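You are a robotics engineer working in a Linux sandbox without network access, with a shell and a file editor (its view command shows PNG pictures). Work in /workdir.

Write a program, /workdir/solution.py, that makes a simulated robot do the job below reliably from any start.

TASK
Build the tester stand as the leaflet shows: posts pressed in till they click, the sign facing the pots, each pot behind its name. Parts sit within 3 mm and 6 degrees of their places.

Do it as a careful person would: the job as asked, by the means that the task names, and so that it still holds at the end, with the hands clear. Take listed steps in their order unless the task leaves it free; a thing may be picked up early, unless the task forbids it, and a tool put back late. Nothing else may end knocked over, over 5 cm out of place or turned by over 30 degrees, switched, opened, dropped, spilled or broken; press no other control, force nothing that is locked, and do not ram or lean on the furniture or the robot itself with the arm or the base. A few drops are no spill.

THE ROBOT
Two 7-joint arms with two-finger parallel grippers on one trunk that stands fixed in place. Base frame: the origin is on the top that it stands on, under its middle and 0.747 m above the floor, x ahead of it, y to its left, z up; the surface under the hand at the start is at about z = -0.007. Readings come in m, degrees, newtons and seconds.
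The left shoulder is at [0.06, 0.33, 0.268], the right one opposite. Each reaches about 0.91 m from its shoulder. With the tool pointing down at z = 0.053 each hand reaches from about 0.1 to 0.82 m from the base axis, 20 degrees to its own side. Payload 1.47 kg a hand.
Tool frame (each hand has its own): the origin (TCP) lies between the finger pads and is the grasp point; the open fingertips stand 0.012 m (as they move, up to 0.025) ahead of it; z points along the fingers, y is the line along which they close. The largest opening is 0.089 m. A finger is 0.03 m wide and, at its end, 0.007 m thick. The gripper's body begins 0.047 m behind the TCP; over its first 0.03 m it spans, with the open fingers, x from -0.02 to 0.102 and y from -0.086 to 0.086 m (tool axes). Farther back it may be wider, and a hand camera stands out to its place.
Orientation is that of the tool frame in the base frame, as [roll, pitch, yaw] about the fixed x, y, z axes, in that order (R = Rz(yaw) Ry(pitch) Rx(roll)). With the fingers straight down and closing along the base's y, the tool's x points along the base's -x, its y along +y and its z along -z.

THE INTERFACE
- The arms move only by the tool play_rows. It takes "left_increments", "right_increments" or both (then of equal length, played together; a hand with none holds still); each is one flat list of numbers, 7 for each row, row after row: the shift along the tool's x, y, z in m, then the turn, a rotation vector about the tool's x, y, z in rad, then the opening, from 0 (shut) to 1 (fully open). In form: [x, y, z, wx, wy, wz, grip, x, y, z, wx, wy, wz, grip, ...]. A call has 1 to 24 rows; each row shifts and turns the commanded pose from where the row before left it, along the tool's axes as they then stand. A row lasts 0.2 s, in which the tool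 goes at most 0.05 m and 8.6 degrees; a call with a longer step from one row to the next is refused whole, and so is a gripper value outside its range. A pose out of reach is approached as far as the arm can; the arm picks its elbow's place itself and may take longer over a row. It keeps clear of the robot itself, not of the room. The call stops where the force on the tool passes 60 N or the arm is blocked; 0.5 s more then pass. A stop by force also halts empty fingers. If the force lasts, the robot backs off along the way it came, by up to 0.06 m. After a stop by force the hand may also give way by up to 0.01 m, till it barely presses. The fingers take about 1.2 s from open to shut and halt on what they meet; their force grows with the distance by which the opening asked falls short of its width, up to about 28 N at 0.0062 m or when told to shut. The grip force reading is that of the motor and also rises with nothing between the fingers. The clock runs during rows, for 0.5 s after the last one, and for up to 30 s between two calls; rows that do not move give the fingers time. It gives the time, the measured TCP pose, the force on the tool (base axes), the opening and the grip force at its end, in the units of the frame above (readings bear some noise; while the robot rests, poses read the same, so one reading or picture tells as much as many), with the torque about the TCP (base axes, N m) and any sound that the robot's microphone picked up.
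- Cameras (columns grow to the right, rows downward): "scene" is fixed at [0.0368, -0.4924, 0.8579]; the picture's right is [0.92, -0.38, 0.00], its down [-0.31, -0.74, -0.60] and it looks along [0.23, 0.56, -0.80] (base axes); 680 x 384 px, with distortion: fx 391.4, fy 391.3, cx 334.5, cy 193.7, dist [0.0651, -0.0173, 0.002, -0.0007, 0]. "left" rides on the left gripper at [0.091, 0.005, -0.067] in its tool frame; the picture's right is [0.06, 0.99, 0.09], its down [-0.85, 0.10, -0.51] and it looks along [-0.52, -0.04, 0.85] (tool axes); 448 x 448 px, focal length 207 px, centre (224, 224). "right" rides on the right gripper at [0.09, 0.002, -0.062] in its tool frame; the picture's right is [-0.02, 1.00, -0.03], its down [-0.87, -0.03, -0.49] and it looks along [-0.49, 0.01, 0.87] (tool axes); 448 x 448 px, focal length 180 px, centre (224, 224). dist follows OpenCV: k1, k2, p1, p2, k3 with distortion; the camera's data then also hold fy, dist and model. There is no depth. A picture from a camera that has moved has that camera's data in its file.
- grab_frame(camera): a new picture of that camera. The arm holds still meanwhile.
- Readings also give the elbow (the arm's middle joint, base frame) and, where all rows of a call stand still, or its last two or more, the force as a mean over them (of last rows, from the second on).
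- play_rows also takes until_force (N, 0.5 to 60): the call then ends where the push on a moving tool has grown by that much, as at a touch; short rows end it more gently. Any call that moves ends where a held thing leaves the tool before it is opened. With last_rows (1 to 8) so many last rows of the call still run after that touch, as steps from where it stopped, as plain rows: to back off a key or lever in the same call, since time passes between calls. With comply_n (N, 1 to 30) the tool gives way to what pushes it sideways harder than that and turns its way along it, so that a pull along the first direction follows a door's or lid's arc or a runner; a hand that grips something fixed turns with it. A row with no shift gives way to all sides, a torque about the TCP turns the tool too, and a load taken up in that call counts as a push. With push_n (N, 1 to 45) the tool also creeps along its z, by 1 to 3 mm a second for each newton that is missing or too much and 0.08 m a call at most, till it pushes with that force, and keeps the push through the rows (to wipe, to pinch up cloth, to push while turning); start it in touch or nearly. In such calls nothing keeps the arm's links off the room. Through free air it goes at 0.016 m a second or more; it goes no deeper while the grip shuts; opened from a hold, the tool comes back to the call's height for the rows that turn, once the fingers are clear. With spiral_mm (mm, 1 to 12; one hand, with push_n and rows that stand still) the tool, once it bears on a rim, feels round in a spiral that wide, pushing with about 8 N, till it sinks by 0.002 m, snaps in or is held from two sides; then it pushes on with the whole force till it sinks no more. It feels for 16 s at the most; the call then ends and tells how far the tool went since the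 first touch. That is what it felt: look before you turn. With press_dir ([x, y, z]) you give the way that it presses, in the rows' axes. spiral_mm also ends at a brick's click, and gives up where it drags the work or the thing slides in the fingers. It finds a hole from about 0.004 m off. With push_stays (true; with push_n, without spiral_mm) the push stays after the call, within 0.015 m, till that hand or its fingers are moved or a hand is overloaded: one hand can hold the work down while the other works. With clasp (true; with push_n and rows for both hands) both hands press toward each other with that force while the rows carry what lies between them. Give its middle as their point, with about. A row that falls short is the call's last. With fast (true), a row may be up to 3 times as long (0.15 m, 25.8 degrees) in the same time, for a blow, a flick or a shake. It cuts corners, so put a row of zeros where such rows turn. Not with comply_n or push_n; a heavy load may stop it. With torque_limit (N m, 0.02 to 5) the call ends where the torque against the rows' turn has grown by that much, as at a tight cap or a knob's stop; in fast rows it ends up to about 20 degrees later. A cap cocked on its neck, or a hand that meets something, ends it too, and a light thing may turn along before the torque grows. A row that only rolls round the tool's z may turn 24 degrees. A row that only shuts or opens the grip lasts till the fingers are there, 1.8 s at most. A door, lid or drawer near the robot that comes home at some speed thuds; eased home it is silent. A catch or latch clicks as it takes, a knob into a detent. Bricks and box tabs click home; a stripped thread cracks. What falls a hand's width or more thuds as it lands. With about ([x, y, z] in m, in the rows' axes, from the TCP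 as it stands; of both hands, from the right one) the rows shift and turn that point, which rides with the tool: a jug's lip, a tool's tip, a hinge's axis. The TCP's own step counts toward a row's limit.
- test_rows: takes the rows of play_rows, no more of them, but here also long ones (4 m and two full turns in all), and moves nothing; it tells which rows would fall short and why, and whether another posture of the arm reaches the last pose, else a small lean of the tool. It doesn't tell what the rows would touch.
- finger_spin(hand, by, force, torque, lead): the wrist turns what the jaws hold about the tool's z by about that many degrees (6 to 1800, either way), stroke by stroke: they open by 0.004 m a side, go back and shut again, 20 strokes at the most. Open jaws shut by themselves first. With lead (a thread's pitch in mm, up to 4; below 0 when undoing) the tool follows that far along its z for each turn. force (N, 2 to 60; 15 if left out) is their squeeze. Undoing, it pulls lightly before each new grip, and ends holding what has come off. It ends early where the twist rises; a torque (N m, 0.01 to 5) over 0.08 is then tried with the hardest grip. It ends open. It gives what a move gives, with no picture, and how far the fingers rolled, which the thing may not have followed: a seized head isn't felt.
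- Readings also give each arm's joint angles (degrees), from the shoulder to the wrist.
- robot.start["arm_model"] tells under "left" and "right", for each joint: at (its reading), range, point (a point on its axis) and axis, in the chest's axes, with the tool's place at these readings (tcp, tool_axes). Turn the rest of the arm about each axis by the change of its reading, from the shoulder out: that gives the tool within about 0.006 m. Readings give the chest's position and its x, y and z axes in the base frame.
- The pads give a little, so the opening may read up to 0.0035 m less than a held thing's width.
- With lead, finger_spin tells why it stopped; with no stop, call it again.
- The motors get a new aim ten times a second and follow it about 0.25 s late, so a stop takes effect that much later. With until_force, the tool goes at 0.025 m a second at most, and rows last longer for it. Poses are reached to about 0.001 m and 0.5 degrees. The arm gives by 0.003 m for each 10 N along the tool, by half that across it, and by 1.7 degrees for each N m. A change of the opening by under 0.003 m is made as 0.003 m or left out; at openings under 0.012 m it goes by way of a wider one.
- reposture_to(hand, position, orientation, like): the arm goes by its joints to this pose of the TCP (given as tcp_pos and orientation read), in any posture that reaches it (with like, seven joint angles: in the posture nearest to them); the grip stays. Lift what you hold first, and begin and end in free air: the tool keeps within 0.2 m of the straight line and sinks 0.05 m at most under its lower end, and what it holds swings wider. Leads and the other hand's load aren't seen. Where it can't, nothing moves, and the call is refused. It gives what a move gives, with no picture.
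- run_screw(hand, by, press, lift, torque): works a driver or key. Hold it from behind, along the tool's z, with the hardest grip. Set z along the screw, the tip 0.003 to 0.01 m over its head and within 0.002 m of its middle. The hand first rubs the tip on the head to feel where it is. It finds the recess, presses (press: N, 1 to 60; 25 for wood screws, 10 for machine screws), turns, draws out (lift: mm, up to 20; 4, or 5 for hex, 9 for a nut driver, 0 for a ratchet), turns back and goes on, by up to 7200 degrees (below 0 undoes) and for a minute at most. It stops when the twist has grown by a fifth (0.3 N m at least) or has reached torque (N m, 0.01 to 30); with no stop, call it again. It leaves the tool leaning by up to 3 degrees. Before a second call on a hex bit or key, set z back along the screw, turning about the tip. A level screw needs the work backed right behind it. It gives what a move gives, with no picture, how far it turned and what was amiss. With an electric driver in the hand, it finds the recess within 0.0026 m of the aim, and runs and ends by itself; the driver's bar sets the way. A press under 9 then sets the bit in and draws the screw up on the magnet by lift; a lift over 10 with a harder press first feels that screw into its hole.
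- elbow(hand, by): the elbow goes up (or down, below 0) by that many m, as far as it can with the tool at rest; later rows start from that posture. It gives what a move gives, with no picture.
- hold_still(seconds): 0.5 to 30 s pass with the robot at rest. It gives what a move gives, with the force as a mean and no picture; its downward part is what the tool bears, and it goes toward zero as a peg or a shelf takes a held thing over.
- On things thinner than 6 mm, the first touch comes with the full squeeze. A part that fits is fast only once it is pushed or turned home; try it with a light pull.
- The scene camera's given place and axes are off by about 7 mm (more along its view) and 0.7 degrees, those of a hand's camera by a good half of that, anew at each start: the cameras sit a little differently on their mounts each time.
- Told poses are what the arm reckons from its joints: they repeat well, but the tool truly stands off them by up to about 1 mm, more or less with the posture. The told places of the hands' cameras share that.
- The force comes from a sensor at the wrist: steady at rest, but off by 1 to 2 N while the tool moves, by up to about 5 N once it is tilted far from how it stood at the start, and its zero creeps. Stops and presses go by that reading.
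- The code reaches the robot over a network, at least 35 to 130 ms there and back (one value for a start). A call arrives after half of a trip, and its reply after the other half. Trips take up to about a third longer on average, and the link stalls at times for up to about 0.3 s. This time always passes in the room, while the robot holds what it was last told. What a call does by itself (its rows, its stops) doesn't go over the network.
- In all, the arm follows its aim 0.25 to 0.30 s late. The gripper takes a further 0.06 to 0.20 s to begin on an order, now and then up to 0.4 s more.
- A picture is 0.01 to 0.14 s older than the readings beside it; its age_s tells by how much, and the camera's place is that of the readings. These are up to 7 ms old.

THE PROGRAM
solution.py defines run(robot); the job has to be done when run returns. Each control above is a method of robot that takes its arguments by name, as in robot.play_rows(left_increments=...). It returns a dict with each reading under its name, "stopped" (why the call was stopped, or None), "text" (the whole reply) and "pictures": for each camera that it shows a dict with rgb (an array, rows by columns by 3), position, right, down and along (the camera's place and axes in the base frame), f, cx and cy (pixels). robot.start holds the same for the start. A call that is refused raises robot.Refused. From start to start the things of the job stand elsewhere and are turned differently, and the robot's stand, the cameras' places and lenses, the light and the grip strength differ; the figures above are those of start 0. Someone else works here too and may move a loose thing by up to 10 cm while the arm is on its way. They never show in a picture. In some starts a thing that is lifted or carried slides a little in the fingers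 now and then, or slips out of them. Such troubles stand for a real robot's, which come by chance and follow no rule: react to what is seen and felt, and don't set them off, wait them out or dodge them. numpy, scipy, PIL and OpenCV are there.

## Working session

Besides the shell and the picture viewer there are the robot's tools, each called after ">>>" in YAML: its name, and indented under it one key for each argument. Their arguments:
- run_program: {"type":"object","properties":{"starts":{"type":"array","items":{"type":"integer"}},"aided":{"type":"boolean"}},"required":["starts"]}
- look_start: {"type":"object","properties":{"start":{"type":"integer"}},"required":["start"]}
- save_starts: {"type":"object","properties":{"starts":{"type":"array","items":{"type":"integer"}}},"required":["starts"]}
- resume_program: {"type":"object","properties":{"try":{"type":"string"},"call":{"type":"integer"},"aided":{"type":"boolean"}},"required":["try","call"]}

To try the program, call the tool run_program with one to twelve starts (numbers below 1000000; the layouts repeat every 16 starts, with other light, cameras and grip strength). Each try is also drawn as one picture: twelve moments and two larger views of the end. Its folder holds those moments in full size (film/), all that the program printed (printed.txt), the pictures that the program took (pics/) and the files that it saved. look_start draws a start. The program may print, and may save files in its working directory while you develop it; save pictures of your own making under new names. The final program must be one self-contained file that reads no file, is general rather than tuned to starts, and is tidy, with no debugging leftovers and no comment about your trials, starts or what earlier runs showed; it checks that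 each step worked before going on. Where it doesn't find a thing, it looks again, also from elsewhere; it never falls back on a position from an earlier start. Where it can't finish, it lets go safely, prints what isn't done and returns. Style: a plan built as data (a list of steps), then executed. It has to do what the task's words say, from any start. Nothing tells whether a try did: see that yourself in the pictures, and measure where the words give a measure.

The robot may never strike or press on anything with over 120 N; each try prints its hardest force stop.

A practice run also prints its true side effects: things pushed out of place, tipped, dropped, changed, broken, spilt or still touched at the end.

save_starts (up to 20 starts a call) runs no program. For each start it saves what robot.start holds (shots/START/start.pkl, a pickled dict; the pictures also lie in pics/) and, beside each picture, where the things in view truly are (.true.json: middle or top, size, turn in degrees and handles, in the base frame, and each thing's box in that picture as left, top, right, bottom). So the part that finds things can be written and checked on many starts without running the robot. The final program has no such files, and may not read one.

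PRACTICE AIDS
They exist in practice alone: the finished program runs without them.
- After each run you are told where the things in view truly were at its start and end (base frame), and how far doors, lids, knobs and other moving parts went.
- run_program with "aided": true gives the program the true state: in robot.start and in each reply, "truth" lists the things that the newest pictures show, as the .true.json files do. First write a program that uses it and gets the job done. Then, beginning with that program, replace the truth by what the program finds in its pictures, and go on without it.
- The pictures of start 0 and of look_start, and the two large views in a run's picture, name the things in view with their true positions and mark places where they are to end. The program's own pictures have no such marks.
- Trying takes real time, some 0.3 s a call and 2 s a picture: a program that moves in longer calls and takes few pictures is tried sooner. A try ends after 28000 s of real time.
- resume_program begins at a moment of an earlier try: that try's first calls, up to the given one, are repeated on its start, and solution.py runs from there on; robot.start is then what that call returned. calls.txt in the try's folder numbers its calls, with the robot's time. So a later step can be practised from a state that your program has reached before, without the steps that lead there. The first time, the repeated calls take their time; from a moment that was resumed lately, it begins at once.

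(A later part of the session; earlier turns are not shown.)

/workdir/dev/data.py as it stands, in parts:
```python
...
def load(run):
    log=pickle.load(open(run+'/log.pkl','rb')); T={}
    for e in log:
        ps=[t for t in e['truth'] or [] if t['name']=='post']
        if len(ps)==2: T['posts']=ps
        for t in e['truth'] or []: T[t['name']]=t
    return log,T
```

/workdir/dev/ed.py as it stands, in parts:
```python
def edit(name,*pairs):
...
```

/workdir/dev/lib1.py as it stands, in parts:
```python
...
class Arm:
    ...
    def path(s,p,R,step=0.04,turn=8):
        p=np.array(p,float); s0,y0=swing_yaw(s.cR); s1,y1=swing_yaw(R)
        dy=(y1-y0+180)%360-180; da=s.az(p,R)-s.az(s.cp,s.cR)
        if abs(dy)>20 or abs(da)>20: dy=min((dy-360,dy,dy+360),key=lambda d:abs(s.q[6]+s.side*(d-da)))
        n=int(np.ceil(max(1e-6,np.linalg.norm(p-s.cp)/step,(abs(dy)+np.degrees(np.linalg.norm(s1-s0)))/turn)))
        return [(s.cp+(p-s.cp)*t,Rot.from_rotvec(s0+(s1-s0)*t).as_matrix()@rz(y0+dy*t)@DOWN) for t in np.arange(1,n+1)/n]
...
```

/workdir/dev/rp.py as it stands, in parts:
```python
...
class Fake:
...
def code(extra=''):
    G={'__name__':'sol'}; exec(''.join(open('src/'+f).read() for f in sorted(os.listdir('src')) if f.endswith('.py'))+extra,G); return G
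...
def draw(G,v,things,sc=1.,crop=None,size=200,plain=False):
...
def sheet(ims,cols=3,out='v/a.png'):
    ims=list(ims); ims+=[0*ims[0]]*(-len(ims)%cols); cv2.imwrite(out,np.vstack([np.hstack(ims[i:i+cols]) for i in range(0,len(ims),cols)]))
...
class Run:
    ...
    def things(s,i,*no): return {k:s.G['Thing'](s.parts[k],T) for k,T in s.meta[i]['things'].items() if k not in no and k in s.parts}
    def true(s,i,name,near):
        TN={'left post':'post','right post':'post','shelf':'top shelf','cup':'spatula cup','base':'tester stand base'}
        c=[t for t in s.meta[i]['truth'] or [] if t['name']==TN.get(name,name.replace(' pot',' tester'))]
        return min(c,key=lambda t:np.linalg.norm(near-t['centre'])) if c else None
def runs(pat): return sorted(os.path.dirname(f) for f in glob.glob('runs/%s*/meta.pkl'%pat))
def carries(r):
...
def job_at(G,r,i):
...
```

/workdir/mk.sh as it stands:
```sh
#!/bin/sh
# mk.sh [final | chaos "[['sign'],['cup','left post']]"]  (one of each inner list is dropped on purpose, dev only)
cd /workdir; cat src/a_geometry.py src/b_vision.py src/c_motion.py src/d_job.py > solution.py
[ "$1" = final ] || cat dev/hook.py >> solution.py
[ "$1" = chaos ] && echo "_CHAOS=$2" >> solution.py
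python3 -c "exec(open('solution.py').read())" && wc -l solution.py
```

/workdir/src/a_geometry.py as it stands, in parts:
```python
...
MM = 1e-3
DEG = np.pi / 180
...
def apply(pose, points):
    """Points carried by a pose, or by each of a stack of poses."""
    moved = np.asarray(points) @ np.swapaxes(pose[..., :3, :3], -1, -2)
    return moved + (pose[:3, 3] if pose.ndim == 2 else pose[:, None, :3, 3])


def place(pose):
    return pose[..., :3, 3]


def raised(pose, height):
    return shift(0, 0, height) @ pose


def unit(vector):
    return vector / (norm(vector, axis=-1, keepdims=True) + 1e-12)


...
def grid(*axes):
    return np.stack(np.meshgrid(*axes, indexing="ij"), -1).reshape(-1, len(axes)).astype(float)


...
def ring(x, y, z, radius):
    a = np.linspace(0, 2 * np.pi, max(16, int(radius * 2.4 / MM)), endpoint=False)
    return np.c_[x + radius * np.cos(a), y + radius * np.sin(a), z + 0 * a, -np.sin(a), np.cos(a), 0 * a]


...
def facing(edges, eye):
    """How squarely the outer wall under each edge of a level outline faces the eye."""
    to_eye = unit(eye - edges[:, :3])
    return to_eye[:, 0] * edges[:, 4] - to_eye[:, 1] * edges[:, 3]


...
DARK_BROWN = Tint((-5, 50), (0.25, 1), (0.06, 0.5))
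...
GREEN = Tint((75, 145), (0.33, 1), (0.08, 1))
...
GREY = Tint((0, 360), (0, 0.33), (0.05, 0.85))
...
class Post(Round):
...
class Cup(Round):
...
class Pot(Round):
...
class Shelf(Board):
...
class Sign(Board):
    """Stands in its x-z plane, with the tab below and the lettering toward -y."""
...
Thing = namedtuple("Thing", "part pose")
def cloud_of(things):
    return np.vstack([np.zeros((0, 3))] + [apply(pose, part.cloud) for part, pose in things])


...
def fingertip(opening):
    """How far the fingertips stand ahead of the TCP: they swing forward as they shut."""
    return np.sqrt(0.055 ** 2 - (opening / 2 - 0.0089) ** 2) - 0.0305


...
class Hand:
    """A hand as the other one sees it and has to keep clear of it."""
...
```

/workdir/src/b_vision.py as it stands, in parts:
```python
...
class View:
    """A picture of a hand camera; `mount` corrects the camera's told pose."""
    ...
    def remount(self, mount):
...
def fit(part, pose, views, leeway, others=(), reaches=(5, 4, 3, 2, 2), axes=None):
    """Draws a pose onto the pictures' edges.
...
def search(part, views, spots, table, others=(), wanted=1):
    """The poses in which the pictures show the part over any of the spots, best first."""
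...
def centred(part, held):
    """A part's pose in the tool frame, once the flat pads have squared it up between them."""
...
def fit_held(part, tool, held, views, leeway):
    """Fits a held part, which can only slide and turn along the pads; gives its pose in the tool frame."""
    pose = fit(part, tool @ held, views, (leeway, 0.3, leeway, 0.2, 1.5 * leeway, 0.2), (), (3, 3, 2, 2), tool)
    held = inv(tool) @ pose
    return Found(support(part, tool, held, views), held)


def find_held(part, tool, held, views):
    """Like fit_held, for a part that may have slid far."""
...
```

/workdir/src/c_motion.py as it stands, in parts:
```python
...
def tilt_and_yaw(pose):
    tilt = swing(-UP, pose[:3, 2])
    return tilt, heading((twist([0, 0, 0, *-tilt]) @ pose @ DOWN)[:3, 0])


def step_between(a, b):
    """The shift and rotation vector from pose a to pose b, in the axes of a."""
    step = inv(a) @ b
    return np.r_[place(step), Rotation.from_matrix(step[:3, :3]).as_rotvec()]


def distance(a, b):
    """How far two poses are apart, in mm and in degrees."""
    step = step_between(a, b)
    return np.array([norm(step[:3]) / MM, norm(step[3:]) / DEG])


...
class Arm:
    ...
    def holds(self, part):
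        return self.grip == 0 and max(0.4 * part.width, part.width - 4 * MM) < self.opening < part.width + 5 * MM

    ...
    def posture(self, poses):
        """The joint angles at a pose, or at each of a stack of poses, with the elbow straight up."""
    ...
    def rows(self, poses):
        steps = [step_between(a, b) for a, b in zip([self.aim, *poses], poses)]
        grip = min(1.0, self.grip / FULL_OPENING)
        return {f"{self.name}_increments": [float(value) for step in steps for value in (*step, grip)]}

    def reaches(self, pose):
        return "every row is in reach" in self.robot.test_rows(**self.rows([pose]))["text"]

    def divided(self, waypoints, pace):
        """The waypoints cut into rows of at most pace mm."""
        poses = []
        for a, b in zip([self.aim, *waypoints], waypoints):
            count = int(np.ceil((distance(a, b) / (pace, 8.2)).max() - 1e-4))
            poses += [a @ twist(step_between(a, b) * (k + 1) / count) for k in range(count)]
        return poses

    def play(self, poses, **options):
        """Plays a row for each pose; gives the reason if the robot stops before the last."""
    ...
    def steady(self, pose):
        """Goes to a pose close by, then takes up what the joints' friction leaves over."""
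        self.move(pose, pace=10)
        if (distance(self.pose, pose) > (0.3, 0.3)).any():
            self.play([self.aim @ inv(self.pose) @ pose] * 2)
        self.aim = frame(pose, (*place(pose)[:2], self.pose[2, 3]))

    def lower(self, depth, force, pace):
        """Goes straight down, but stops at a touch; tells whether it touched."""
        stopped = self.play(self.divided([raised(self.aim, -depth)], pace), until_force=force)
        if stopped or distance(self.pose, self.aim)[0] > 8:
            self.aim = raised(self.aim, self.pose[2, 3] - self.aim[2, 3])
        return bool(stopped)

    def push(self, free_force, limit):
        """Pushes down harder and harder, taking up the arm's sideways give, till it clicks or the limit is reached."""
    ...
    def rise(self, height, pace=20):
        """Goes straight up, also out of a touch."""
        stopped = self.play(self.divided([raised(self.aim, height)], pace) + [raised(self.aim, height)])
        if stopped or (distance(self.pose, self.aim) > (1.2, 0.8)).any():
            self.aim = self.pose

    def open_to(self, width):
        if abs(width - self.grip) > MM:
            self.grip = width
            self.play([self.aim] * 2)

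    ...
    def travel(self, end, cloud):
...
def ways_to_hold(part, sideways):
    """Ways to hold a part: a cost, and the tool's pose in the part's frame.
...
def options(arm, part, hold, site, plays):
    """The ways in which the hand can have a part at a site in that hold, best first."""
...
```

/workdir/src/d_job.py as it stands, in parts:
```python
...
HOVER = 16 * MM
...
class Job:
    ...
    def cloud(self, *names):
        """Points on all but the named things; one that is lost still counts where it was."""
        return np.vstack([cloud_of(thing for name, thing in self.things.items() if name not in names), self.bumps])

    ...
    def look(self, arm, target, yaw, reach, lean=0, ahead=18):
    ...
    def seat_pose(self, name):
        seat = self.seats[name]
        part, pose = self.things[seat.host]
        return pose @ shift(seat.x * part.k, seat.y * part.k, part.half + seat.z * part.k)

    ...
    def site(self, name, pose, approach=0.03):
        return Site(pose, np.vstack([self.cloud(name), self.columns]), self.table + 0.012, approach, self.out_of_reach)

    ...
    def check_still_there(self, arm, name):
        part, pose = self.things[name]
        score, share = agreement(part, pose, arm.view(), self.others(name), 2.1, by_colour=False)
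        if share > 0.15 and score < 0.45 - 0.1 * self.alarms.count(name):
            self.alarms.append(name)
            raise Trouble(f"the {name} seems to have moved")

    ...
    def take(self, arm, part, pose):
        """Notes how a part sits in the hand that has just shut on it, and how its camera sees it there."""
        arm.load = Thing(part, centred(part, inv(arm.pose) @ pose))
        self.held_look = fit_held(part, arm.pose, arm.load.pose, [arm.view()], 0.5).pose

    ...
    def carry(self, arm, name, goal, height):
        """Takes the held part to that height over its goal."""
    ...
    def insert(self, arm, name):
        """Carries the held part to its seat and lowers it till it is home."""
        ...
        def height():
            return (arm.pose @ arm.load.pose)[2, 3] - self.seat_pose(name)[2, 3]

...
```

```bash
cd /workdir && export OPENBLAS_NUM_THREADS=1 && cat > dev/x6.py <<'E'
import sys,re; sys.path.insert(0,'dev'); from rp import *
G=code(); globals().update({k:v for k,v in G.items() if not k.startswith('__')})
ok=[]
for d in runs('01[5-9]')+runs('02'):
    f=Fake(d); n=0
    for k,kw,rep in f.log:
        if isinstance(rep,str): continue
        n+=1
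        if 'left_tcp_pos' not in rep: continue
        m=re.search(r"(left|right) hand out of reach.*robot's body.*",rep['text'])
        for h in ('left','right'):
            E=np.array(rep[h+'_elbow']); e=(round(norm(E[:2])*1e3),d[5:],n,h,(E*1e3).round().tolist(),np.round(rep[h+'_joint angles']).astype(int).tolist())
            if m and m.group(1)==h: print('REFUSED',*e)
            else: ok.append(e)
c=0; seen=set()
for e in sorted(ok):
    if e[1] not in seen and c<12: seen.add(e[1]); c+=1; print(*e)
r=Run(G,'021_75'); j=job_at(G,r,64); a=j.arms['left']; part,pose=j.things['shelf']; goal=j.seat_pose('shelf'); out=[]
for c,hold in ways_to_hold(part,False):
    p=options(a,part,hold,j.site('shelf',pose,.06),(8*MM,5*MM,3*MM)); q=options(a,part,hold,j.site('shelf',goal),(3.5*MM,))
    if p and q: out.append((c+p[0].cost+q[0].cost,c,p[0].cost,q[0].cost,p[0].tool))
for o in sorted(out,key=lambda o:o[0])[:14]: print(np.array(o[:4]),place(o[4])*1e3,'%.0f'%tilt_and_yaw(o[4])[1],np.array(a.posture(o[4])).round())
E
python3 dev/x6.py | cut -c1-230
```

```text
REFUSED 166 019_start52 436 left [-71.0, 150.0, 466.0] [-51, -58, 12, 178, 53, 103, -158]
REFUSED 167 019_start52 437 left [-72.0, 151.0, 466.0] [-51, -58, 12, 178, 53, 103, -158]
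REFUSED 125 021_start75 268 left [5.0, 125.0, 477.0] [-70, -55, 19, 181, 32, 69, 32]
REFUSED 127 021_start75 289 left [6.0, 127.0, 478.0] [-70, -55, 19, 181, 32, 68, 32]
REFUSED 124 021_start75 310 left [5.0, 124.0, 476.0] [-70, -55, 19, 181, 32, 69, 32]
REFUSED 128 021_start75 331 left [5.0, 128.0, 480.0] [-70, -54, 18, 181, 32, 68, 32]
REFUSED 125 021_start75 352 left [5.0, 125.0, 477.0] [-70, -55, 19, 181, 33, 68, 32]
97 021_start75 272 left [1.0, 97.0, 444.0] [-73, -64, 14, 174, 26, 84, 35]
112 017_start14 634 left [-12.0, 111.0, 457.0] [-72, -61, 0, 169, 6, 62, -118]
114 016_start5 130 right [50.0, -102.0, 459.0] [92, 40, 0, 109, -72, 72, 147]
122 017_start8 279 left [113.0, 46.0, 338.0] [85, 68, -34, 72, -73, 160, 8]
128 019_start52 394 left [18.0, 127.0, 482.0] [-79, -54, -2, 161, 1, 66, -102]
129 021_start74 159 right [72.0, -107.0, 465.0] [87, 38, 0, 106, -70, 60, 139]
130 016_start26 187 right [72.0, -108.0, 466.0] [87, 38, 0, 107, -70, 60, 138]
130 019_start42 193 right [72.0, -108.0, 466.0] [87, 38, 0, 107, -70, 60, 139]
131 015_start10 230 right [72.0, -109.0, 468.0] [87, 38, -1, 107, -70, 60, 139]
132 016_start10 169 right [72.0, -111.0, 469.0] [87, 37, -1, 108, -72, 58, 139]
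139 018_start9 293 right [-24.0, -137.0, 478.0] [-67, -55, -2, 156, 13, 75, -117]
147 017_start6 657 left [37.0, 142.0, 498.0] [-83, -50, 0, 158, 0, 71, -92]
[6.  1.3 3.8 0.9] [183.1 418.1  47.8] -71 [-55. -43.  -0. 185.  21.  51.  39.]
[6.1 0.  3.3 2.8] [212.  336.8  39.6] 110 [ 24. -25.  -0. 177. -28.  51. -23.]
[6.2 0.  4.5 1.7] [211.6 337.8  39.3] 110 [ 18. -36.  -0. 183. -24.  48. -34.]
[6.2 0.3 4.2 1.7] [218.3 318.9  37.4] 110 [ 22. -30.  -0. 180. -23.  46. -29.]
[6.3 0.3 3.5 2.5] [218.7 317.9  37.7] 110 [ 28. -20.  -0. 174. -27.  51. -21.]
[6.4 0.3 5.6 0.4] [218.  320.   36.6] -70 [ 16. -40.  -0. 185. -17.  43. 139.]
[6.4 0.3 5.4 0.6] [218.  320.   36.6] 110 [ 16. -40.  -0. 185. -17.  43. -41.]
[6.4 0.7 5.1 0.6] [224.7 301.1  34.8] 110 [ 20. -34.  -0. 183. -17.  40. -36.]
[6.5 0.  5.  1.6] [211.6 337.8  39.3] -70 [ 18. -36.  -0. 183. -24.  48. 146.]
[6.6 0.7 5.5 0.4] [224.7 301.1  34.8] -70 [ 20. -34.  -0. 183. -17.  40. 144.]
[6.8 0.3 4.9 1.5] [218.3 318.9  37.4] -70 [ 22. -30.  -0. 180. -23.  46. 151.]
[6.8 0.  4.3 2.5] [212.  336.8  39.6] -70 [ 24. -25.  -0. 177. -28.  51. 157.]
[7.  0.3 5.  1.7] [204.9 356.6  41.2] 110 [ 13. -42.  -0. 186. -25.  50. -39.]
[7.1 0.3 5.2 1.6] [204.9 356.6  41.2] -70 [ 13. -42.  -0. 186. -25.  50. 141.]
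```

```bash
cd /workdir && export OPENBLAS_NUM_THREADS=1 && cat > dev/e1.py <<'E'
import sys; sys.path.insert(0,'dev'); from ed import edit
edit('c',
'''        strain += np.maximum(30 - bend, 0) / 10 + np.maximum(elbow - 176, 0) / 3 + crowding / (3 * MM)
''','''        strain += np.maximum(30 - bend, 0) / 10 + np.interp(elbow, (176, 180, 188), (0, 1.3, 8)) + crowding / (3 * MM)
''',
'''class Trouble(Exception):
    """A step went wrong in a way that another attempt may mend."""
''','''class Trouble(Exception):
    """A step went wrong in a way that another attempt may mend."""


class Moved(Trouble):
    """A thing is no longer where it was seen."""
''',
('        stopped = self.play(self.divided([raised(self.aim, -depth)], pace), until_force=force)','    def push('),
'''        stopped = self.play(self.divided([raised(self.aim, -depth)], pace), until_force=force)
        if stopped or distance(self.pose, self.aim)[0] > 4.5:
            self.aim = raised(self.aim, self.pose[2, 3] - self.aim[2, 3])
        return bool(stopped)

''')
edit('d',
'raise Trouble(f"the {name} seems to have moved")','raise Moved(f"the {name} seems to have moved")',
('    def pick(self, arm, name, option):','    def take('),
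'''    @contextlib.contextmanager
    def trying(self, tool):
        """Keeps a pose of the tool from being chosen again if it leads to trouble."""
        try:
            yield
        except Trouble as trouble:
            if not isinstance(trouble, Moved):
                self.failures.append(tool)
            raise

    def pick(self, arm, name, option):
        """Grips a part, looking on the way down whether it is still there."""
        part, pose = self.things[name]
        lift = max(0.06, cloud_of([self.things[name]])[:, 2].max() + 0.05 - option.tool[2, 3])
        arm.travel(raised(option.tool, lift), self.cloud())
        arm.check_reach(option.tool)
        arm.open_to(option.opening)
        arm.steady(raised(option.tool, lift - 0.015))
        self.check_still_there(arm, name)
        touched = arm.lower(arm.aim[2, 3] - option.tool[2, 3], 6, 4)
        if arm.pose[2, 3] - option.tool[2, 3] > 4.5 * MM:
            if touched:
                self.bumps = np.vstack([self.bumps, arm.fingertips()])
            raise Trouble(f"the fingers didn't get down beside the {name}")
        if touched:
            arm.rise(MM)
        self.check_still_there(arm, name)
        arm.open_to(0)
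        if not arm.holds(part):
            arm.open_to(max(option.opening, arm.opening + 6 * MM))
            raise Trouble(f"the fingers missed the {name}")
        self.take(arm, part, pose)
        del self.things[name]
        self.lost.add(name)

''',
('        for _ in range(4):\n            for option in options(','        self.seats[name] = self.seats[name]._replace(hand'),
'''        for _ in range(4):
            for option in options(arm, part, inv(held), self.site(name, goal), (3.5 * MM, 2 * MM))[:1]:
                try:
                    arm.travel(raised(option.tool, height), self.cloud())
                    arm.check_reach(option.tool)
                    return
                except Trouble:
                    arm.check_load(name)
                    self.failures.append(option.tool)
''',
'''        if not arm.holds(part):
            raise Trouble(f"the {name} slipped out")
        view = arm.view()
''','''        arm.check_load(name)
        view = arm.view()
''',
'''        if not giver.holds(giver.load.part):
            raise Trouble("the sign slipped out")
''','''        giver.check_load("sign")
''',
'''            self.pick(arm, name, option)
''','''            with self.trying(option.tool):
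                self.pick(arm, name, option)
''',
'''                arm.lower(before + 11 * MM, force, 2)
''','''                touched = arm.lower(before + 11 * MM, force, 2)
''',
'''            if height() > 0.6 * depth and attempt > 0:
''','''            if touched and height() > 0.6 * depth and attempt > 0:
''',
'''            arm.rise(depth + HOVER - height())
''','''            arm.rise(depth + HOVER - height())
            if not touched:
                arm.check_load(name)
                self.failures.append(tool)
                self.carry(arm, name, self.seat_pose(name), depth + HOVER)
''',
'self.sightings, self.table, self.out_of_reach = {}, 0.0, []','self.sightings, self.table, self.failures = {}, 0.0, []',
'approach, self.out_of_reach)','approach, self.failures)')
edit('c',
('    def reaches(self, pose):','    def divided('),
'''    def check_reach(self, pose):
        if "every row is in reach" not in self.robot.test_rows(**self.rows([pose]))["text"]:
            raise Trouble(f"the {self.name} arm doesn't reach there")

''',
'''    def bearing(self, point):''','''    def check_load(self, name):
        if not self.holds(self.load.part):
            raise Trouble(f"the {name} slipped out")

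    def fingertips(self):
        aside = self.opening / 2 + 3 * MM
        return apply(self.pose, grid((-10 * MM, 10 * MM), (-aside, aside), [fingertip(self.opening)]))

    def bearing(self, point):''')
E
python3 dev/e1.py; grep -n "out_of_reach\|\.reaches(" src/*.py; ./mk.sh; for s in 72 73; do grep -av '^\.\|^ *$' runs/021_start$s/printed.txt | grep -a -B4 -A7 "v41+1\|thud" | cut -c1-190; echo; done
```

```text
1987 solution.py
146|199 inspect right post v36 [347.0 -172.8 42.1] yaw -0.0 tilt 0.0 q0.84 ERR [0.0 -0.8 -0.9] tyaw -93.0 ttilt 0
146|199  choose right [347.0 -172.8 60.5] yaw -143 tilt 0 cost 0.0 open 38 
153|212   lower 52.0 went 53.0 F [0.4 -0.2 0.0]
156|213  picked v39 open 22.0/22.1
174|238   hold v41+1 [311.3 2.3 83.9] yaw -123 tilt 0 slid [8.4 -1.5 5.8] 7.9 ERR [4.9 5.4 5.1] tyaw -72.0 ttilt 0 mytilt 8.0
177|242   lower 27.1 went 2.3 F [0.7 -0.2 0.1]
178|243   lower 24.8 went 3.5 F [0.4 -0.1 0.0]
179|245   lower 21.3 went 0.1 F [0.5 0.0 0.0]
181|246   host True [-1.2 -2.2 -0.0]
193|263   hold v44+1 [304.9 -5.5 77.4] yaw -123 tilt 8 slid [-5.9 1.0 -4.7] 5.9 ERR [1.2 0.9 1.2] tyaw -72.0 ttilt 8 mytilt 5.9
196|267   lower 27.2 went 13.0 F [0.5 0.6 0.7]
197|269   heard snap
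--
221|303 inspect shelf v51 [223.6 440.3 13.0] yaw 155.2 tilt 0.0 q0.96 ERR [0.6 0.3 -1.0] tyaw 155.0 ttilt 0
221|303  choose left [242.8 431.5 31.5] yaw -25 tilt 8 cost 0.6 open 68 
229|313   lower 45.0 went 43.0 F [-0.8 0.4 3.2]
232|314  picked v54 open 52.4/52.3
233|317   heard thud
233|317   stopped stopped in row 8 (left hand): the held thing left the tool; the commanded pose is now the measured one
the shelf slipped out; looking again
250|340 inspect shelf v60 [223.9 441.2 13.0] yaw 155.6 tilt 0.0 q0.77 ERR [-0.1 0.2 -1.0] tyaw 156.0 ttilt 2
250|340  choose left [243.2 432.5 31.5] yaw -24 tilt 8 cost 0.6 open 68 
258|350   lower 45.4 went 42.7 F [0.1 -0.2 0.6]
262|353  picked v63 open 52.4/52.3
270|365   host True [-0.8 -1.1 0.0]

410|547 inspect turmeric pot v98 [262.9 -98.9 16.8] yaw -0.0 tilt 0.0 q0.97 ERR [-0.1 0.1 -1.2] tyaw -143.0 ttilt 0
410|547  choose right [262.4 -97.7 41.3] yaw -65 tilt 8 cost 0.5 open 58 
418|564   lower 45.0 went 44.6 F [-0.3 0.1 -0.3]
421|566  picked v101 open 41.6/41.8
425|572   heard thud
425|572   stopped stopped in row 4 (right hand): the held thing left the tool; the commanded pose is now the measured one
the turmeric pot slipped out; looking again
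444|597 inspect turmeric pot v107 OFF [0.4 1.2 -0.1] yaw -0.0 tilt 0.0 q0.81 ERR [0.3 -0.5 -0.8] tyaw -74.0 ttilt 0
451|606 inspect vanilla pot v110 [247.4 -179.3 17.1] yaw -0.0 tilt 0.0 q0.94 ERR [0.4 -0.3 -0.9] tyaw -25.0 ttilt 0
451|606  choose right [248.4 -178.4 41.6] yaw -136 tilt 8 cost 0.2 open 58 
458|618   lower 45.4 went 45.6 F [-0.3 -0.2 -0.4]
461|620  picked v113 open 42.1/41.8
```

```bash
cd /workdir && export OPENBLAS_NUM_THREADS=1 && cat > dev/x7.py <<'E'
import sys; sys.path.insert(0,'dev'); from rp import *
G=code(); globals().update({k:v for k,v in G.items() if not k.startswith('__')})
r=Run(G,'021_72'); M=r.meta; part=r.parts['right post']; ims=[]
v0=r.view(39); look=fit_held(part,M[39]['tool'],M[39]['load'],[v0],.5); print(look.score,distance(look.pose,M[39]['load']))
v=r.view(41); T=M[41]['tool']; f=find_held(part,T,look.pose,[v]); g=fit_held(part,T,look.pose,[v],.5); print(f.score,g.score,step_between(look.pose,f.pose)*1e3)
s=r.view(42)
for vv,TT,h in ((v0,M[39]['tool'],look.pose),(v,T,g.pose),(v,T,f.pose),(s,T,M[39]['load']),(s,T,M[43]['load'])):
    ims.append(draw(G,vv,[Thing(part,TT@h)],4,place(TT@h),200))
ims.append(draw(G,v,[],4,place(T@g.pose),200))
for i in (39,41,44): print(apply(inv(M[i]['tool']),r.true(i,'right post',place(M[i]['tool']))['centre'])*1e3, place(M[i]['load'])*1e3)
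sheet(ims)
E
python3 dev/x7.py
```

```text
0.5312485813725729 [0.5 0.3]
0.5593244584898469 0.37160183165494015 [  9.1  -1.    5.8  23.6 150.    0.3]
[ 0.4 -0.4 16.7] [-0.   0.  17.6]
[ 1.2 -1.2 15.9] [-0.   0.  17.6]
[ 0.4 -0.5 16.6] [ 8.5  0.  11.8]
```

View /workdir/v/a.png

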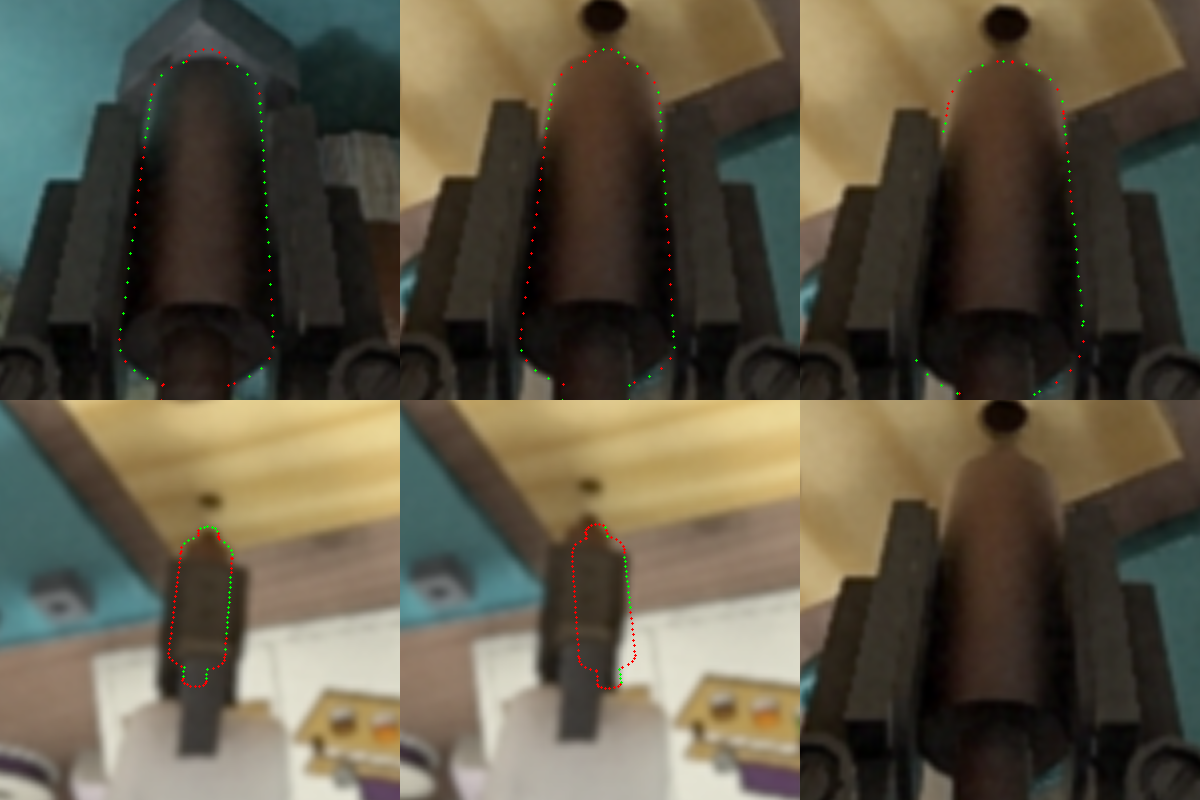

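```bash
cd /workdir && export OPENBLAS_NUM_THREADS=1 && cat > dev/x8.py <<'E'
# builds dev/carries2.pkl : (run,name,scale,load,[(pic,tool,opening,mount)..],true slide,true tilt)
import sys; sys.path.insert(0,'dev'); from rp import *
G=code(); out=[]
for d in runs('01[5-9]')+runs('02'):
    r=Run(G,d)
    for name,i,j,s,dd,tilt in carries(r):
        pk=lambda k:(r.log[r.meta[k]['i']][2]['pictures'][r.meta[k]['hand']],r.meta[k]['tool'],r.meta[k]['opening'],r.meta[k]['mount'])
        if abs(r.meta[i]['opening']-r.meta[j]['opening'])>.004: continue
        out.append((d[5:],name,r.scale,r.meta[i]['load'],[pk(k) for k in (i,j,s) if k is not None],dd,tilt,i,r.meta[j]['things']))
pickle.dump(out,open('dev/carries2.pkl','wb')); print(len(out))
E
python3 dev/x8.py
cat > dev/x9.py <<'E'
import sys; sys.path.insert(0,'dev'); from rp import *
G=code(); globals().update({k:v for k,v in G.items() if not k.startswith('__')})
C=pickle.load(open('dev/carries2.pkl','rb')); V=lambda p:View({**p[0],'rgb':cv2.imdecode(p[0]['rgb'],1)},*p[1:])
res=[]
for run,name,k,load,pics,d,tilt,i,_ in C:
    if 'post' not in name: continue
    v0,v1=V(pics[0]),V(pics[1]); row=[]
    for top in (False,True):
        part=Post(k,DARK_BROWN); part.shows_top=top
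        look=fit_held(part,v0.tool,load,[v0],.5); f=find_held(part,v1.tool,look.pose,[v1]); g=fit_held(part,v1.tool,look.pose,[v1],.5)
        e=place(f.pose@inv(look.pose)@load)-place(load)
        row.append((f.score-g.score if (distance(f.pose,look.pose)>1.5).any() else 0,look.score,g.score,e*1e3,distance(f.pose,look.pose)[1]))
    res.append((run,i,d,tilt,row))
print(len(res))
for run,i,d,tilt,row in res:
    if norm(d)>2.5 or tilt>2 or max(r[0] for r in row)>.07: print(run,i,d,tilt,*['| m%.2f l%.2f g%.2f %s %.0f'%r for r in row])
E
python3 dev/x9.py
```

```text
476
131
015_start1 25 [-1.1  1.  -0.5] 1 | m0.00 l0.43 g0.62 [-0.1  0.4 -0.5] 0 | m0.10 l0.40 g0.57 [-2.6  0.2  1.2] 3
015_start1 36 [ 0.9 -0.5  0.7] 1 | m0.00 l0.64 g0.71 [0.  0.3 1.1] 0 | m0.07 l0.55 g0.65 [-1.1  0.2  1.9] 1
015_start10 37 [ 1.   0.3 -0. ] 1 | m0.00 l0.42 g0.46 [ 0.6  0.1 -1.1] 0 | m0.09 l0.28 g0.43 [-1.6 -0.2  0. ] 3
015_start12 36 [-1.2  0.2 -0.4] 1 | m0.18 l0.63 g0.69 [-1.7  0.1  7.2] 9 | m0.02 l0.56 g0.74 [-0.2 -0.2 -0.8] 2
015_start14 25 [-0.4  0.5  0.1] 0 | m0.00 l0.57 g0.80 [-0.4 -0.   0.6] 1 | m0.15 l0.50 g0.67 [-1.3 -0.1  1.3] 3
015_start14 37 [ 0.5 -0.2  0.8] 0 | m0.00 l0.41 g0.65 [0.4 0.1 0.1] 0 | m0.13 l0.42 g0.55 [-1.   0.1  1.3] 2
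015_start15 37 [ 0.2 -0.8  0.1] 0 | m0.03 l0.58 g0.51 [ 1.9 -0.2 -1. ] 0 | m0.10 l0.44 g0.42 [ 1.6 -0.2 -1.1] 0
015_start16 25 [-0.3 -0.7 -0.2] 0 | m0.00 l0.42 g0.71 [ 0.5  0.1 -0.7] 0 | m0.11 l0.36 g0.59 [-1.2  0.   0.6] 2
015_start16 36 [ 0.9 -0.6 -0.6] 1 | m-0.06 l0.33 g0.65 [ 1.5 -0.2 -1. ] 0 | m0.13 l0.27 g0.59 [ 0.4 -0.2 -0.2] 2
015_start4 36 [-0.1 -1.   1.3] 0 | m0.05 l0.54 g0.65 [ 1.6  0.2 -0.8] 0 | m0.10 l0.51 g0.56 [-0.   0.3  0.5] 3
015_start9 25 [ 0.8 -0.8 -0.7] 0 | m0.05 l0.29 g0.62 [ 1.2 -0.1 -1.4] 1 | m0.15 l0.24 g0.54 [-0.5 -0.  -0.4] 3
016_start10 25 [ 0.2 -0.5 -0.4] 0 | m0.11 l0.41 g0.37 [ 1.3  0.2 -2.7] 8 | m-0.01 l0.31 g0.43 [ 1.4  0.2 -2.6] 9
016_start19 25 [ 0.1  1.4 -0.3] 0 | m0.33 l0.27 g0.42 [-0.2  0.1 -1.6] 2 | m0.39 l0.27 g0.36 [-1.2  0.1 -1.2] 3
016_start22 25 [-0.1 -0.4  0.4] 0 | m0.00 l0.65 g0.70 [ 0.8 -0.3 -0.7] 0 | m0.07 l0.56 g0.59 [-0.9 -0.3  0.7] 2
016_start24 25 [-0.1  0.  -0.4] 0 | m0.08 l0.54 g0.71 [ 1.1 -0.2 -1.4] 1 | m0.00 l0.46 g0.62 [-1.3 -0.2  0.1] 1
016_start24 36 [-0.3  0.2 -0. ] 1 | m0.00 l0.49 g0.58 [ 0.7 -0.  -0. ] 0 | m0.09 l0.39 g0.51 [-0.3 -0.   0.7] 2
016_start26 25 [-0.7  0.7  1.6] 0 | m-0.02 l0.46 g0.70 [0.1 0.2 1.7] 1 | m0.33 l0.43 g0.36 [-2.1 -0.   3.3] 2
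016_start28 25 [1.2 0.5 2.2] 0 | m0.00 l0.36 g0.70 [0.5 0.1 0.8] 0 | m0.15 l0.30 g0.59 [-1.8 -0.   2.4] 3
016_start28 36 [-1.  -1.2  0.6] 1 | m0.24 l0.71 g0.60 [2.  0.2 4.5] 11 | m0.01 l0.63 g0.69 [-1.2  0.3  1.4] 1
016_start29 36 [0.2 0.4 0. ] 2 | m0.15 l0.26 g0.30 [ 1.4  0.2 -1.6] 3 | m0.24 l0.23 g0.25 [-0.6 -0.1 -0.2] 5
016_start33 25 [0.9 0.  0.6] 1 | m0.08 l0.38 g0.48 [-0.3 -0.1 -0.1] 3 | m0.17 l0.32 g0.44 [-1.  -0.2  0.4] 5
016_start33 39 [4.8 0.4 8.2] 10 | m0.51 l0.59 g0.33 [ 2.5 -0.2 11. ] 8 | m0.46 l0.56 g0.35 [ 3.3 -0.2  9.9] 9
016_start39 36 [-0.7  0.4  0.3] 4 | m0.21 l0.51 g0.51 [ 2.7 -0.1  5.4] 17 | m0.12 l0.51 g0.63 [-3.9  0.   7.5] 5
016_start5 45 [-0.  -0.4  0.5] 0 | m0.00 l0.59 g0.75 [ 0.7  0.3 -1.2] 1 | m0.09 l0.53 g0.63 [-2.7  0.2  1.3] 3
016_start7 63 [-1.3  0.1 -0.3] 3 | m0.11 l0.43 g0.53 [ 0.7 -0.2 -1.5] 3 | m0.11 l0.49 g0.59 [-0.7  0.1  4.1] 5
017_start14 25 [ 0.7 -0.4 -0.1] 0 | m0.00 l0.70 g0.74 [ 1.1  0.  -0.6] 0 | m0.13 l0.61 g0.62 [-1.4 -0.1  1.5] 2
017_start8 25 [ 0.1 -0.1  0.1] 0 | m0.00 l0.50 g0.62 [ 0.8  0.2 -0.4] 1 | m0.12 l0.42 g0.54 [-2.3  0.   1.8] 4
017_start8 36 [ 0.1 -0.8 -0.4] 0 | m0.00 l0.48 g0.54 [ 0.8 -0.2 -0.6] 0 | m0.07 l0.37 g0.46 [-0.6 -0.1  0.4] 3
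018_start14 25 [-0.5 -0.8  0.7] 0 | m0.00 l0.72 g0.80 [ 0.9  0.1 -0.3] 0 | m0.13 l0.61 g0.67 [-1.2 -0.   1.4] 2
018_start2 25 [-0.3 -0.9  0.2] 0 | m0.00 l0.59 g0.67 [-0.2 -0.1  0.1] 1 | m0.11 l0.48 g0.57 [-0.7 -0.1  0.5] 3
018_start2 36 [-0.9  0.1  0.1] 0 | m0.00 l0.41 g0.72 [-0.6  0.   0.3] 1 | m0.14 l0.41 g0.62 [-1.  -0.   0.7] 2
018_start3 36 [-0.6  0.1 -0.9] 0 | m0.09 l0.58 g0.66 [ 4.3  0.1 -3.2] 1 | m0.00 l0.55 g0.67 [ 0.  -0.1  0.8] 1
018_start6 25 [-0.6 -0.6  0.7] 0 | m0.00 l0.42 g0.57 [ 0.3  0.1 -0.2] 0 | m0.10 l0.41 g0.48 [-1.4  0.2  0.9] 2
018_start6 36 [ 0.2 -0.1 -0.2] 0 | m0.06 l0.48 g0.46 [-1.   0.2 -0.3] 2 | m0.13 l0.42 g0.39 [-0.5  0.1  0.2] 3
018_start8 25 [-0.7 -0.3 -0.1] 0 | m0.00 l0.48 g0.61 [-0.6  0.1 -0.2] 1 | m0.13 l0.43 g0.52 [-0.7 -0.  -0.2] 2
018_start9 39 [-0.7 -0.2 -0.3] 0 | m0.00 l0.69 g0.49 [-1.   0.1  0.4] 1 | m0.14 l0.59 g0.41 [-6.3 -0.2  4. ] 2
019_start42 51 [0.9 0.5 2.7] 0 | m0.63 l0.64 g0.19 [ 1.7 -0.1  1.5] 1 | m0.63 l0.64 g0.19 [ 1.7 -0.1  1.5] 1
019_start43 25 [-0.3  0.2  0.3] 0 | m0.00 l0.44 g0.66 [ 0.2  0.2 -0.1] 0 | m0.11 l0.39 g0.57 [-1.9 -0.1  1.3] 3
019_start46 36 [ 1.2  0.1 -0.4] 2 | m0.09 l0.37 g0.48 [ 1.7  0.1 -1.3] 1 | m0.17 l0.31 g0.42 [-1.8 -0.   1.4] 6
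019_start49 25 [-0.2 -0.2  2.7] 0 | m0.53 l0.43 g0.18 [-1.2  0.4  3.6] 1 | m0.60 l0.35 g0.15 [-1.8  0.4  4.1] 2
019_start51 36 [-1.2  0.3 -0.1] 0 | m0.31 l0.47 g0.56 [-0.  -0.1  9.7] 13 | m0.11 l0.54 g0.59 [ 4.3 -0.1  4.7] 13
019_start52 25 [-0.1 -0.1  0.6] 0 | m0.06 l0.52 g0.54 [ 2.  -0.1 -1.5] 2 | m0.08 l0.50 g0.45 [-2.5  0.1  1.3] 3
019_start55 25 [-0.7 -0.6 -0. ] 1 | m0.12 l0.58 g0.39 [ 1.7 -0.5 -1.2] 2 | m0.15 l0.53 g0.38 [-5.4  0.1  2.9] 2
019_start55 36 [ 0.2 -0.4  0.8] 2 | m0.18 l0.55 g0.54 [ 0.6 -0.   0.3] 2 | m0.06 l0.44 g0.69 [ 0.  -0.   0.8] 3
020_start43 25 [0.4 0.2 0.3] 0 | m0.00 l0.22 g0.72 [-0.3  0.2 -0.3] 1 | m0.07 l0.31 g0.63 [-1.6  0.   0.9] 2
020_start43 36 [-0.1  0.3 -0. ] 0 | m0.00 l0.38 g0.57 [-0.   0.  -0.3] 1 | m0.08 l0.28 g0.49 [-1.8  0.1  0.5] 3
020_start52 36 [ 0.3  0.6 -0.1] 0 | m0.00 l0.58 g0.66 [-0.3  0.2 -0.5] 1 | m0.10 l0.52 g0.56 [ 1.8  0.4 -1.8] 3
020_start64 25 [-0.2  0.8 -0.6] 0 | m0.00 l0.56 g0.76 [-1.  -0.   0.3] 0 | m0.14 l0.48 g0.63 [-3.8 -0.2  2.5] 3
020_start70 25 [-0.  -0.6 -0.1] 2 | m0.15 l0.47 g0.49 [ 2.5 -0.1 -2. ] 0 | m0.16 l0.38 g0.44 [-1.  -0.2  1. ] 5
020_start70 36 [-0.4 -0.   0.1] 0 | m0.00 l0.60 g0.73 [ 0.9  0.  -0.6] 0 | m0.10 l0.51 g0.61 [-3.2  0.1  2.7] 4
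020_start77 25 [-0.   0.9 -0.1] 0 | m0.00 l0.31 g0.60 [ 0.2 -0.1 -0.1] 1 | m0.12 l0.27 g0.53 [-0.7 -0.   0.5] 3
020_start77 36 [-0.4  0.3 -0.2] 0 | m0.02 l0.53 g0.44 [ 1.2  0.2 -1.1] 1 | m0.08 l0.46 g0.47 [-1.3  0.3  0.7] 2
021_start52 25 [ 0.4 -1.   0.4] 0 | m0.10 l0.48 g0.49 [ 2.2 -0.3 -0.8] 3 | m0.00 l0.47 g0.52 [ 0.6 -0.2 -0.3] 0
021_start68 36 [-0.1 -0.2  0.9] 0 | m0.00 l0.60 g0.71 [ 0.3 -0.4  0.1] 1 | m0.07 l0.49 g0.63 [-0.8 -0.2  0.9] 3
021_start72 25 [ 0.1 -0.3 -0.8] 0 | m0.05 l0.57 g0.72 [ 2.   0.2 -1.5] 1 | m0.10 l0.48 g0.62 [-1.  -0.1  0.4] 2
021_start72 39 [ 0.8 -0.8 -0.8] 0 | m0.19 l0.53 g0.37 [ 9.1 -0.6 -5.8] 9 | m0.00 l0.46 g0.38 [ 1.3 -0.3 -0.3] 1
021_start73 36 [ 0.1  1.  -0.3] 1 | m0.00 l0.51 g0.67 [-0.   0.1  0.3] 0 | m0.09 l0.52 g0.57 [-0.9 -0.   0.9] 2
021_start75 25 [ 0.   0.1 -0.5] 0 | m-0.02 l0.63 g0.65 [ 1.2 -0.2 -1. ] 0 | m0.09 l0.54 g0.55 [-5.  -0.2  2.8] 2
021_start76 36 [ 0.8 -0.3  0.2] 1 | m0.16 l0.70 g0.71 [ 0.6 -0.2  9.5] 16 | m0.07 l0.77 g0.71 [-2.5  0.   5.3] 3
021_start80 34 [-0.2 -0.4 -0.3] 0 | m0.07 l0.68 g0.50 [ 1.3 -0.1 -0.2] 2 | m0.07 l0.68 g0.50 [ 1.3 -0.1 -0.2] 2
021_start82 25 [-0.2 -0.1 -0.6] 0 | m0.00 l0.53 g0.57 [ 0.2 -0.1 -0.3] 0 | m0.10 l0.49 g0.49 [-1.1 -0.2  0.5] 2
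021_start83 25 [ 0.2 -0.5  0.5] 0 | m0.04 l0.53 g0.49 [ 3.6 -0.4 -2.6] 5 | m0.14 l0.48 g0.42 [-2.  -0.3  1.8] 3
021_start83 36 [-1.6  1.  -1. ] 0 | m0.20 l0.69 g0.57 [ 0.7  0.1 11.4] 17 | m0.08 l0.53 g0.58 [-1.4  0.1  1.2] 2
```

```bash
cd /workdir && export OPENBLAS_NUM_THREADS=1 && cat > dev/y1.py <<'E'
import sys; sys.path.insert(0,'dev'); from rp import *
G=code(); globals().update({k:v for k,v in G.items() if not k.startswith('__')})
C=pickle.load(open('dev/carries2.pkl','rb')); V=lambda p:View({**p[0],'rgb':cv2.imdecode(p[0]['rgb'],1)},*p[1:])
D=[(k,load,V(pics[1])) for run,name,k,load,pics,d,tilt,i,_ in C if 'post' in name and norm(d)<1.8 and tilt<2][::2]
print(len(D))
def ev(x):
    lo,hi,r,rt,zt,rp,zp=x
    class P(Post):
        sections=((-35,lo,4.3),(lo,hi,r),(hi,zp,rp))
        def edges(s,eye):
            R=ring(0,0,zt*s.k,rt*s.k); return np.vstack([Post.edges(s,eye),R[facing(R,eye)>0.1]])
    out=[]
    for k,load,v in D:
        f=fit_held(P(k,DARK_BROWN),v.tool,load,[v],1.0); out.append((f.score,*step_between(load,f.pose)[[0,2]]*1e3,(inv(load)@f.pose)[0,2]/DEG))
    return np.array(out)
x=np.array([-24.3,24.3,10.5,10.5,24.3,4.3,35]); best=ev(x)[:,0].mean(); print(best)
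for step in (.8,.4):
    for i in range(7):
        for s in (1,-1):
            while True:
                y=x.copy(); y[i]+=s*step; e=ev(y)[:,0].mean()
                if e>best+.001: x,best=y,e
                else: break
    o=ev(x); print(x,'%.3f'%best,o.mean(0),o.std(0))
E
python3 dev/y1.py
```

```text
58
0.6532311512228454
[-24.3  24.3  10.5   9.7  24.3   4.3  35. ] 0.675 [ 0.7 -0.1  0.7 -0.1] [0.1 0.6 0.4 0.4]
[-24.7  23.9  10.5   9.7  24.3   3.9  35.4] 0.688 [ 0.7 -0.   0.8  0.1] [0.1 0.5 0.4 0.4]
```

```bash
cd /workdir && export OPENBLAS_NUM_THREADS=1 && cat > dev/e1.py <<'E'
import sys; sys.path.insert(0,'dev'); from ed import edit
edit('a','''    shows_top = False
    reversible = True
''','''    shows_top = False
    reversible = True

    def edges(self, eye):
        """The outline, and from close by also the near side of the bevel round the upper end."""
        bevel = ring(0, 0, np.copysign(self.cylinders[1, 1], eye[2]), self.radius - 0.8 * self.k)
        shows = (facing(bevel, eye) > 0.1) & (norm(eye) < 0.14) & (abs(unit(eye)[2]) > 0.4)
        return np.vstack([super().edges(eye), bevel[shows]])
''')
E
python3 dev/e1.py
cat > dev/x9.py <<'E'
import sys; sys.path.insert(0,'dev'); from rp import *
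G=code(); globals().update({k:v for k,v in G.items() if not k.startswith('__')})
C=pickle.load(open('dev/carries2.pkl','rb')); V=lambda p:View({**p[0],'rgb':cv2.imdecode(p[0]['rgb'],1)},*p[1:])
res=[]
for run,name,k,load,pics,d,tilt,i,th in C:
    if not any(w in name for w in sys.argv[1:]): continue
    v0,v1=V(pics[0]),V(pics[1])
    part=Post(k,DARK_BROWN) if 'post' in name else Pot(k,GREEN) if 'pot' in name else Cup(k,GREY) if name=='cup' else Shelf(k) if name=='shelf' else Sign(k)
    look=fit_held(part,v0.tool,load,[v0],.5); f=find_held(part,v1.tool,look.pose,[v1]); g=fit_held(part,v1.tool,look.pose,[v1],.5)
    h=f.pose@inv(look.pose)@load; e=place(h)-place(load); m=f.score-g.score if (distance(f.pose,look.pose)>1.5).any() else 0
    s=''
    if len(pics)>2:
        sv=V(pics[2]); sv.screens=[Thing(Hand(v1.opening),v1.tool)]; hn='shelf' if name in('cup','sign') else 'base'; host=(Shelf if hn=='shelf' else Base)(k)
        seen=fit(host,th[hn],[sv],(1,1,1,.01,.01,.2),[],(3,2,2)); sv.remount(inv(sv.told)@th[hn]@inv(seen)@sv.camera)
        h2=centred(part,find_held(part,v1.tool,h if m>.15 else load,[v1,sv]).pose); s='SIDE %s %.0f'%((place(h2)-place(load))*1e3,distance(h2,load)[1])
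        if name=='sign' and m<.1 and norm((place(h2)-place(load))*1e3-d)<2.2 and norm(d)<2.5: continue
    if norm(d)>2.5 or tilt>2 or m>.1 or s: print(run,name[:10],i,d,tilt,'| m%.2f l%.2f g%.2f %s %.0f'%(m,look.score,g.score,e*1e3,distance(f.pose,look.pose)[1]),s)
E
python3 dev/x9.py post
```

```text
015_start1 right post 36 [ 0.9 -0.5  0.7] 1 | m0.00 l0.67 g0.77 [0.4 0.4 0.6] 1 SIDE [1.2 0.  0.4] 1
015_start10 left post 25 [-0.8 -0.3 -0.3] 0 | m0.00 l0.56 g0.59 [ 0.9 -0.2 -0.5] 1 SIDE [ 1.2  0.  -1.9] 2
015_start12 right post 36 [-1.2  0.2 -0.4] 1 | m0.18 l0.63 g0.69 [-1.7  0.1  7.2] 9 SIDE [-0.1  0.  -1.7] 1
015_start14 left post 25 [-0.4  0.5  0.1] 0 | m0.00 l0.61 g0.80 [-0.4 -0.   0.7] 1 SIDE [ 1.3  0.  -2.1] 0
015_start15 left post 25 [ 0.3 -0.5  0.1] 0 | m0.11 l0.66 g0.49 [ 1.7 -0.2 -0.8] 0 SIDE [ 0.9  0.  -1.2] 0
015_start16 right post 36 [ 0.9 -0.6 -0.6] 1 | m0.00 l0.45 g0.64 [ 1.2 -0.1 -0.7] 0 SIDE [-0.   0.  -0.8] 1
015_start2 left post 25 [-0.3  0.1  0.2] 0 | m0.03 l0.59 g0.72 [ 1.8  0.3 -1.1] 1 SIDE [ 0.5  0.  -0.9] 1
015_start7 left post 25 [ 0.9  0.7 -0.4] 0 | m0.00 l0.52 g0.69 [ 0.8  0.2 -1. ] 0 SIDE [ 0.7  0.  -1.5] 0
015_start7 right post 37 [-1.   0.1 -0.4] 1 | m0.22 l0.63 g0.53 [-1.6  0.5  4.5] 3 SIDE [ 1.2  0.  -1.1] 1
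016_start26 left post 25 [-0.7  0.7  1.6] 0 | m0.02 l0.55 g0.68 [0.2 0.3 1.5] 0 SIDE [1.1 0.  1.2] 1
016_start28 left post 25 [1.2 0.5 2.2] 0 | m0.00 l0.48 g0.73 [0.4 0.  1.2] 0 
016_start28 right post 36 [-1.  -1.2  0.6] 1 | m0.21 l0.72 g0.63 [2.1 0.2 4.5] 10 SIDE [-0.8  0.  -0.2] 1
016_start29 right post 36 [0.2 0.4 0. ] 2 | m0.13 l0.31 g0.40 [ 1.4  0.3 -1. ] 2 
016_start33 right post 39 [4.8 0.4 8.2] 10 | m0.50 l0.73 g0.35 [ 4.7 -0.   8.4] 10 SIDE [4.6 0.  9. ] 11
016_start39 right post 36 [-0.7  0.4  0.3] 4 | m0.21 l0.51 g0.51 [ 2.7 -0.1  5.4] 17 SIDE [0.7 0.  0.6] 5
016_start7 right post 63 [-1.3  0.1 -0.3] 3 | m0.29 l0.58 g0.40 [-2.1  0.1  6.1] 5 SIDE [0.8 0.  0.2] 2
019_start42 right post 51 [0.9 0.5 2.7] 0 | m0.63 l0.64 g0.19 [ 1.7 -0.1  1.5] 1 SIDE [1.6 0.  0.4] 0
019_start49 left post 25 [-0.2 -0.2  2.7] 0 | m0.55 l0.53 g0.14 [0.4 0.4 2.3] 0 SIDE [-0.4  0.   2.7] 0
019_start51 right post 36 [-1.2  0.3 -0.1] 0 | m0.27 l0.58 g0.56 [ 0.2 -0.   9. ] 14 SIDE [0.1 0.  0.8] 0
019_start55 right post 36 [ 0.2 -0.4  0.8] 2 | m0.00 l0.49 g0.55 [ 0.9  0.1 -0.4] 1 SIDE [-0.5  0.   1. ] 3
021_start72 right post 39 [ 0.8 -0.8 -0.8] 0 | m0.00 l0.62 g0.45 [ 1.3 -0.4 -0.2] 0 SIDE [ 1.8  0.  -1.2] 0
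021_start76 right post 36 [ 0.8 -0.3  0.2] 1 | m0.12 l0.74 g0.74 [ 0.5 -0.2  9.4] 16 SIDE [ 0.8  0.  -0.7] 0
021_start83 right post 36 [-1.6  1.  -1. ] 0 | m0.00 l0.63 g0.67 [ 1.3 -0.2 -0.7] 0 SIDE [-0.1  0.   0.8] 0
```

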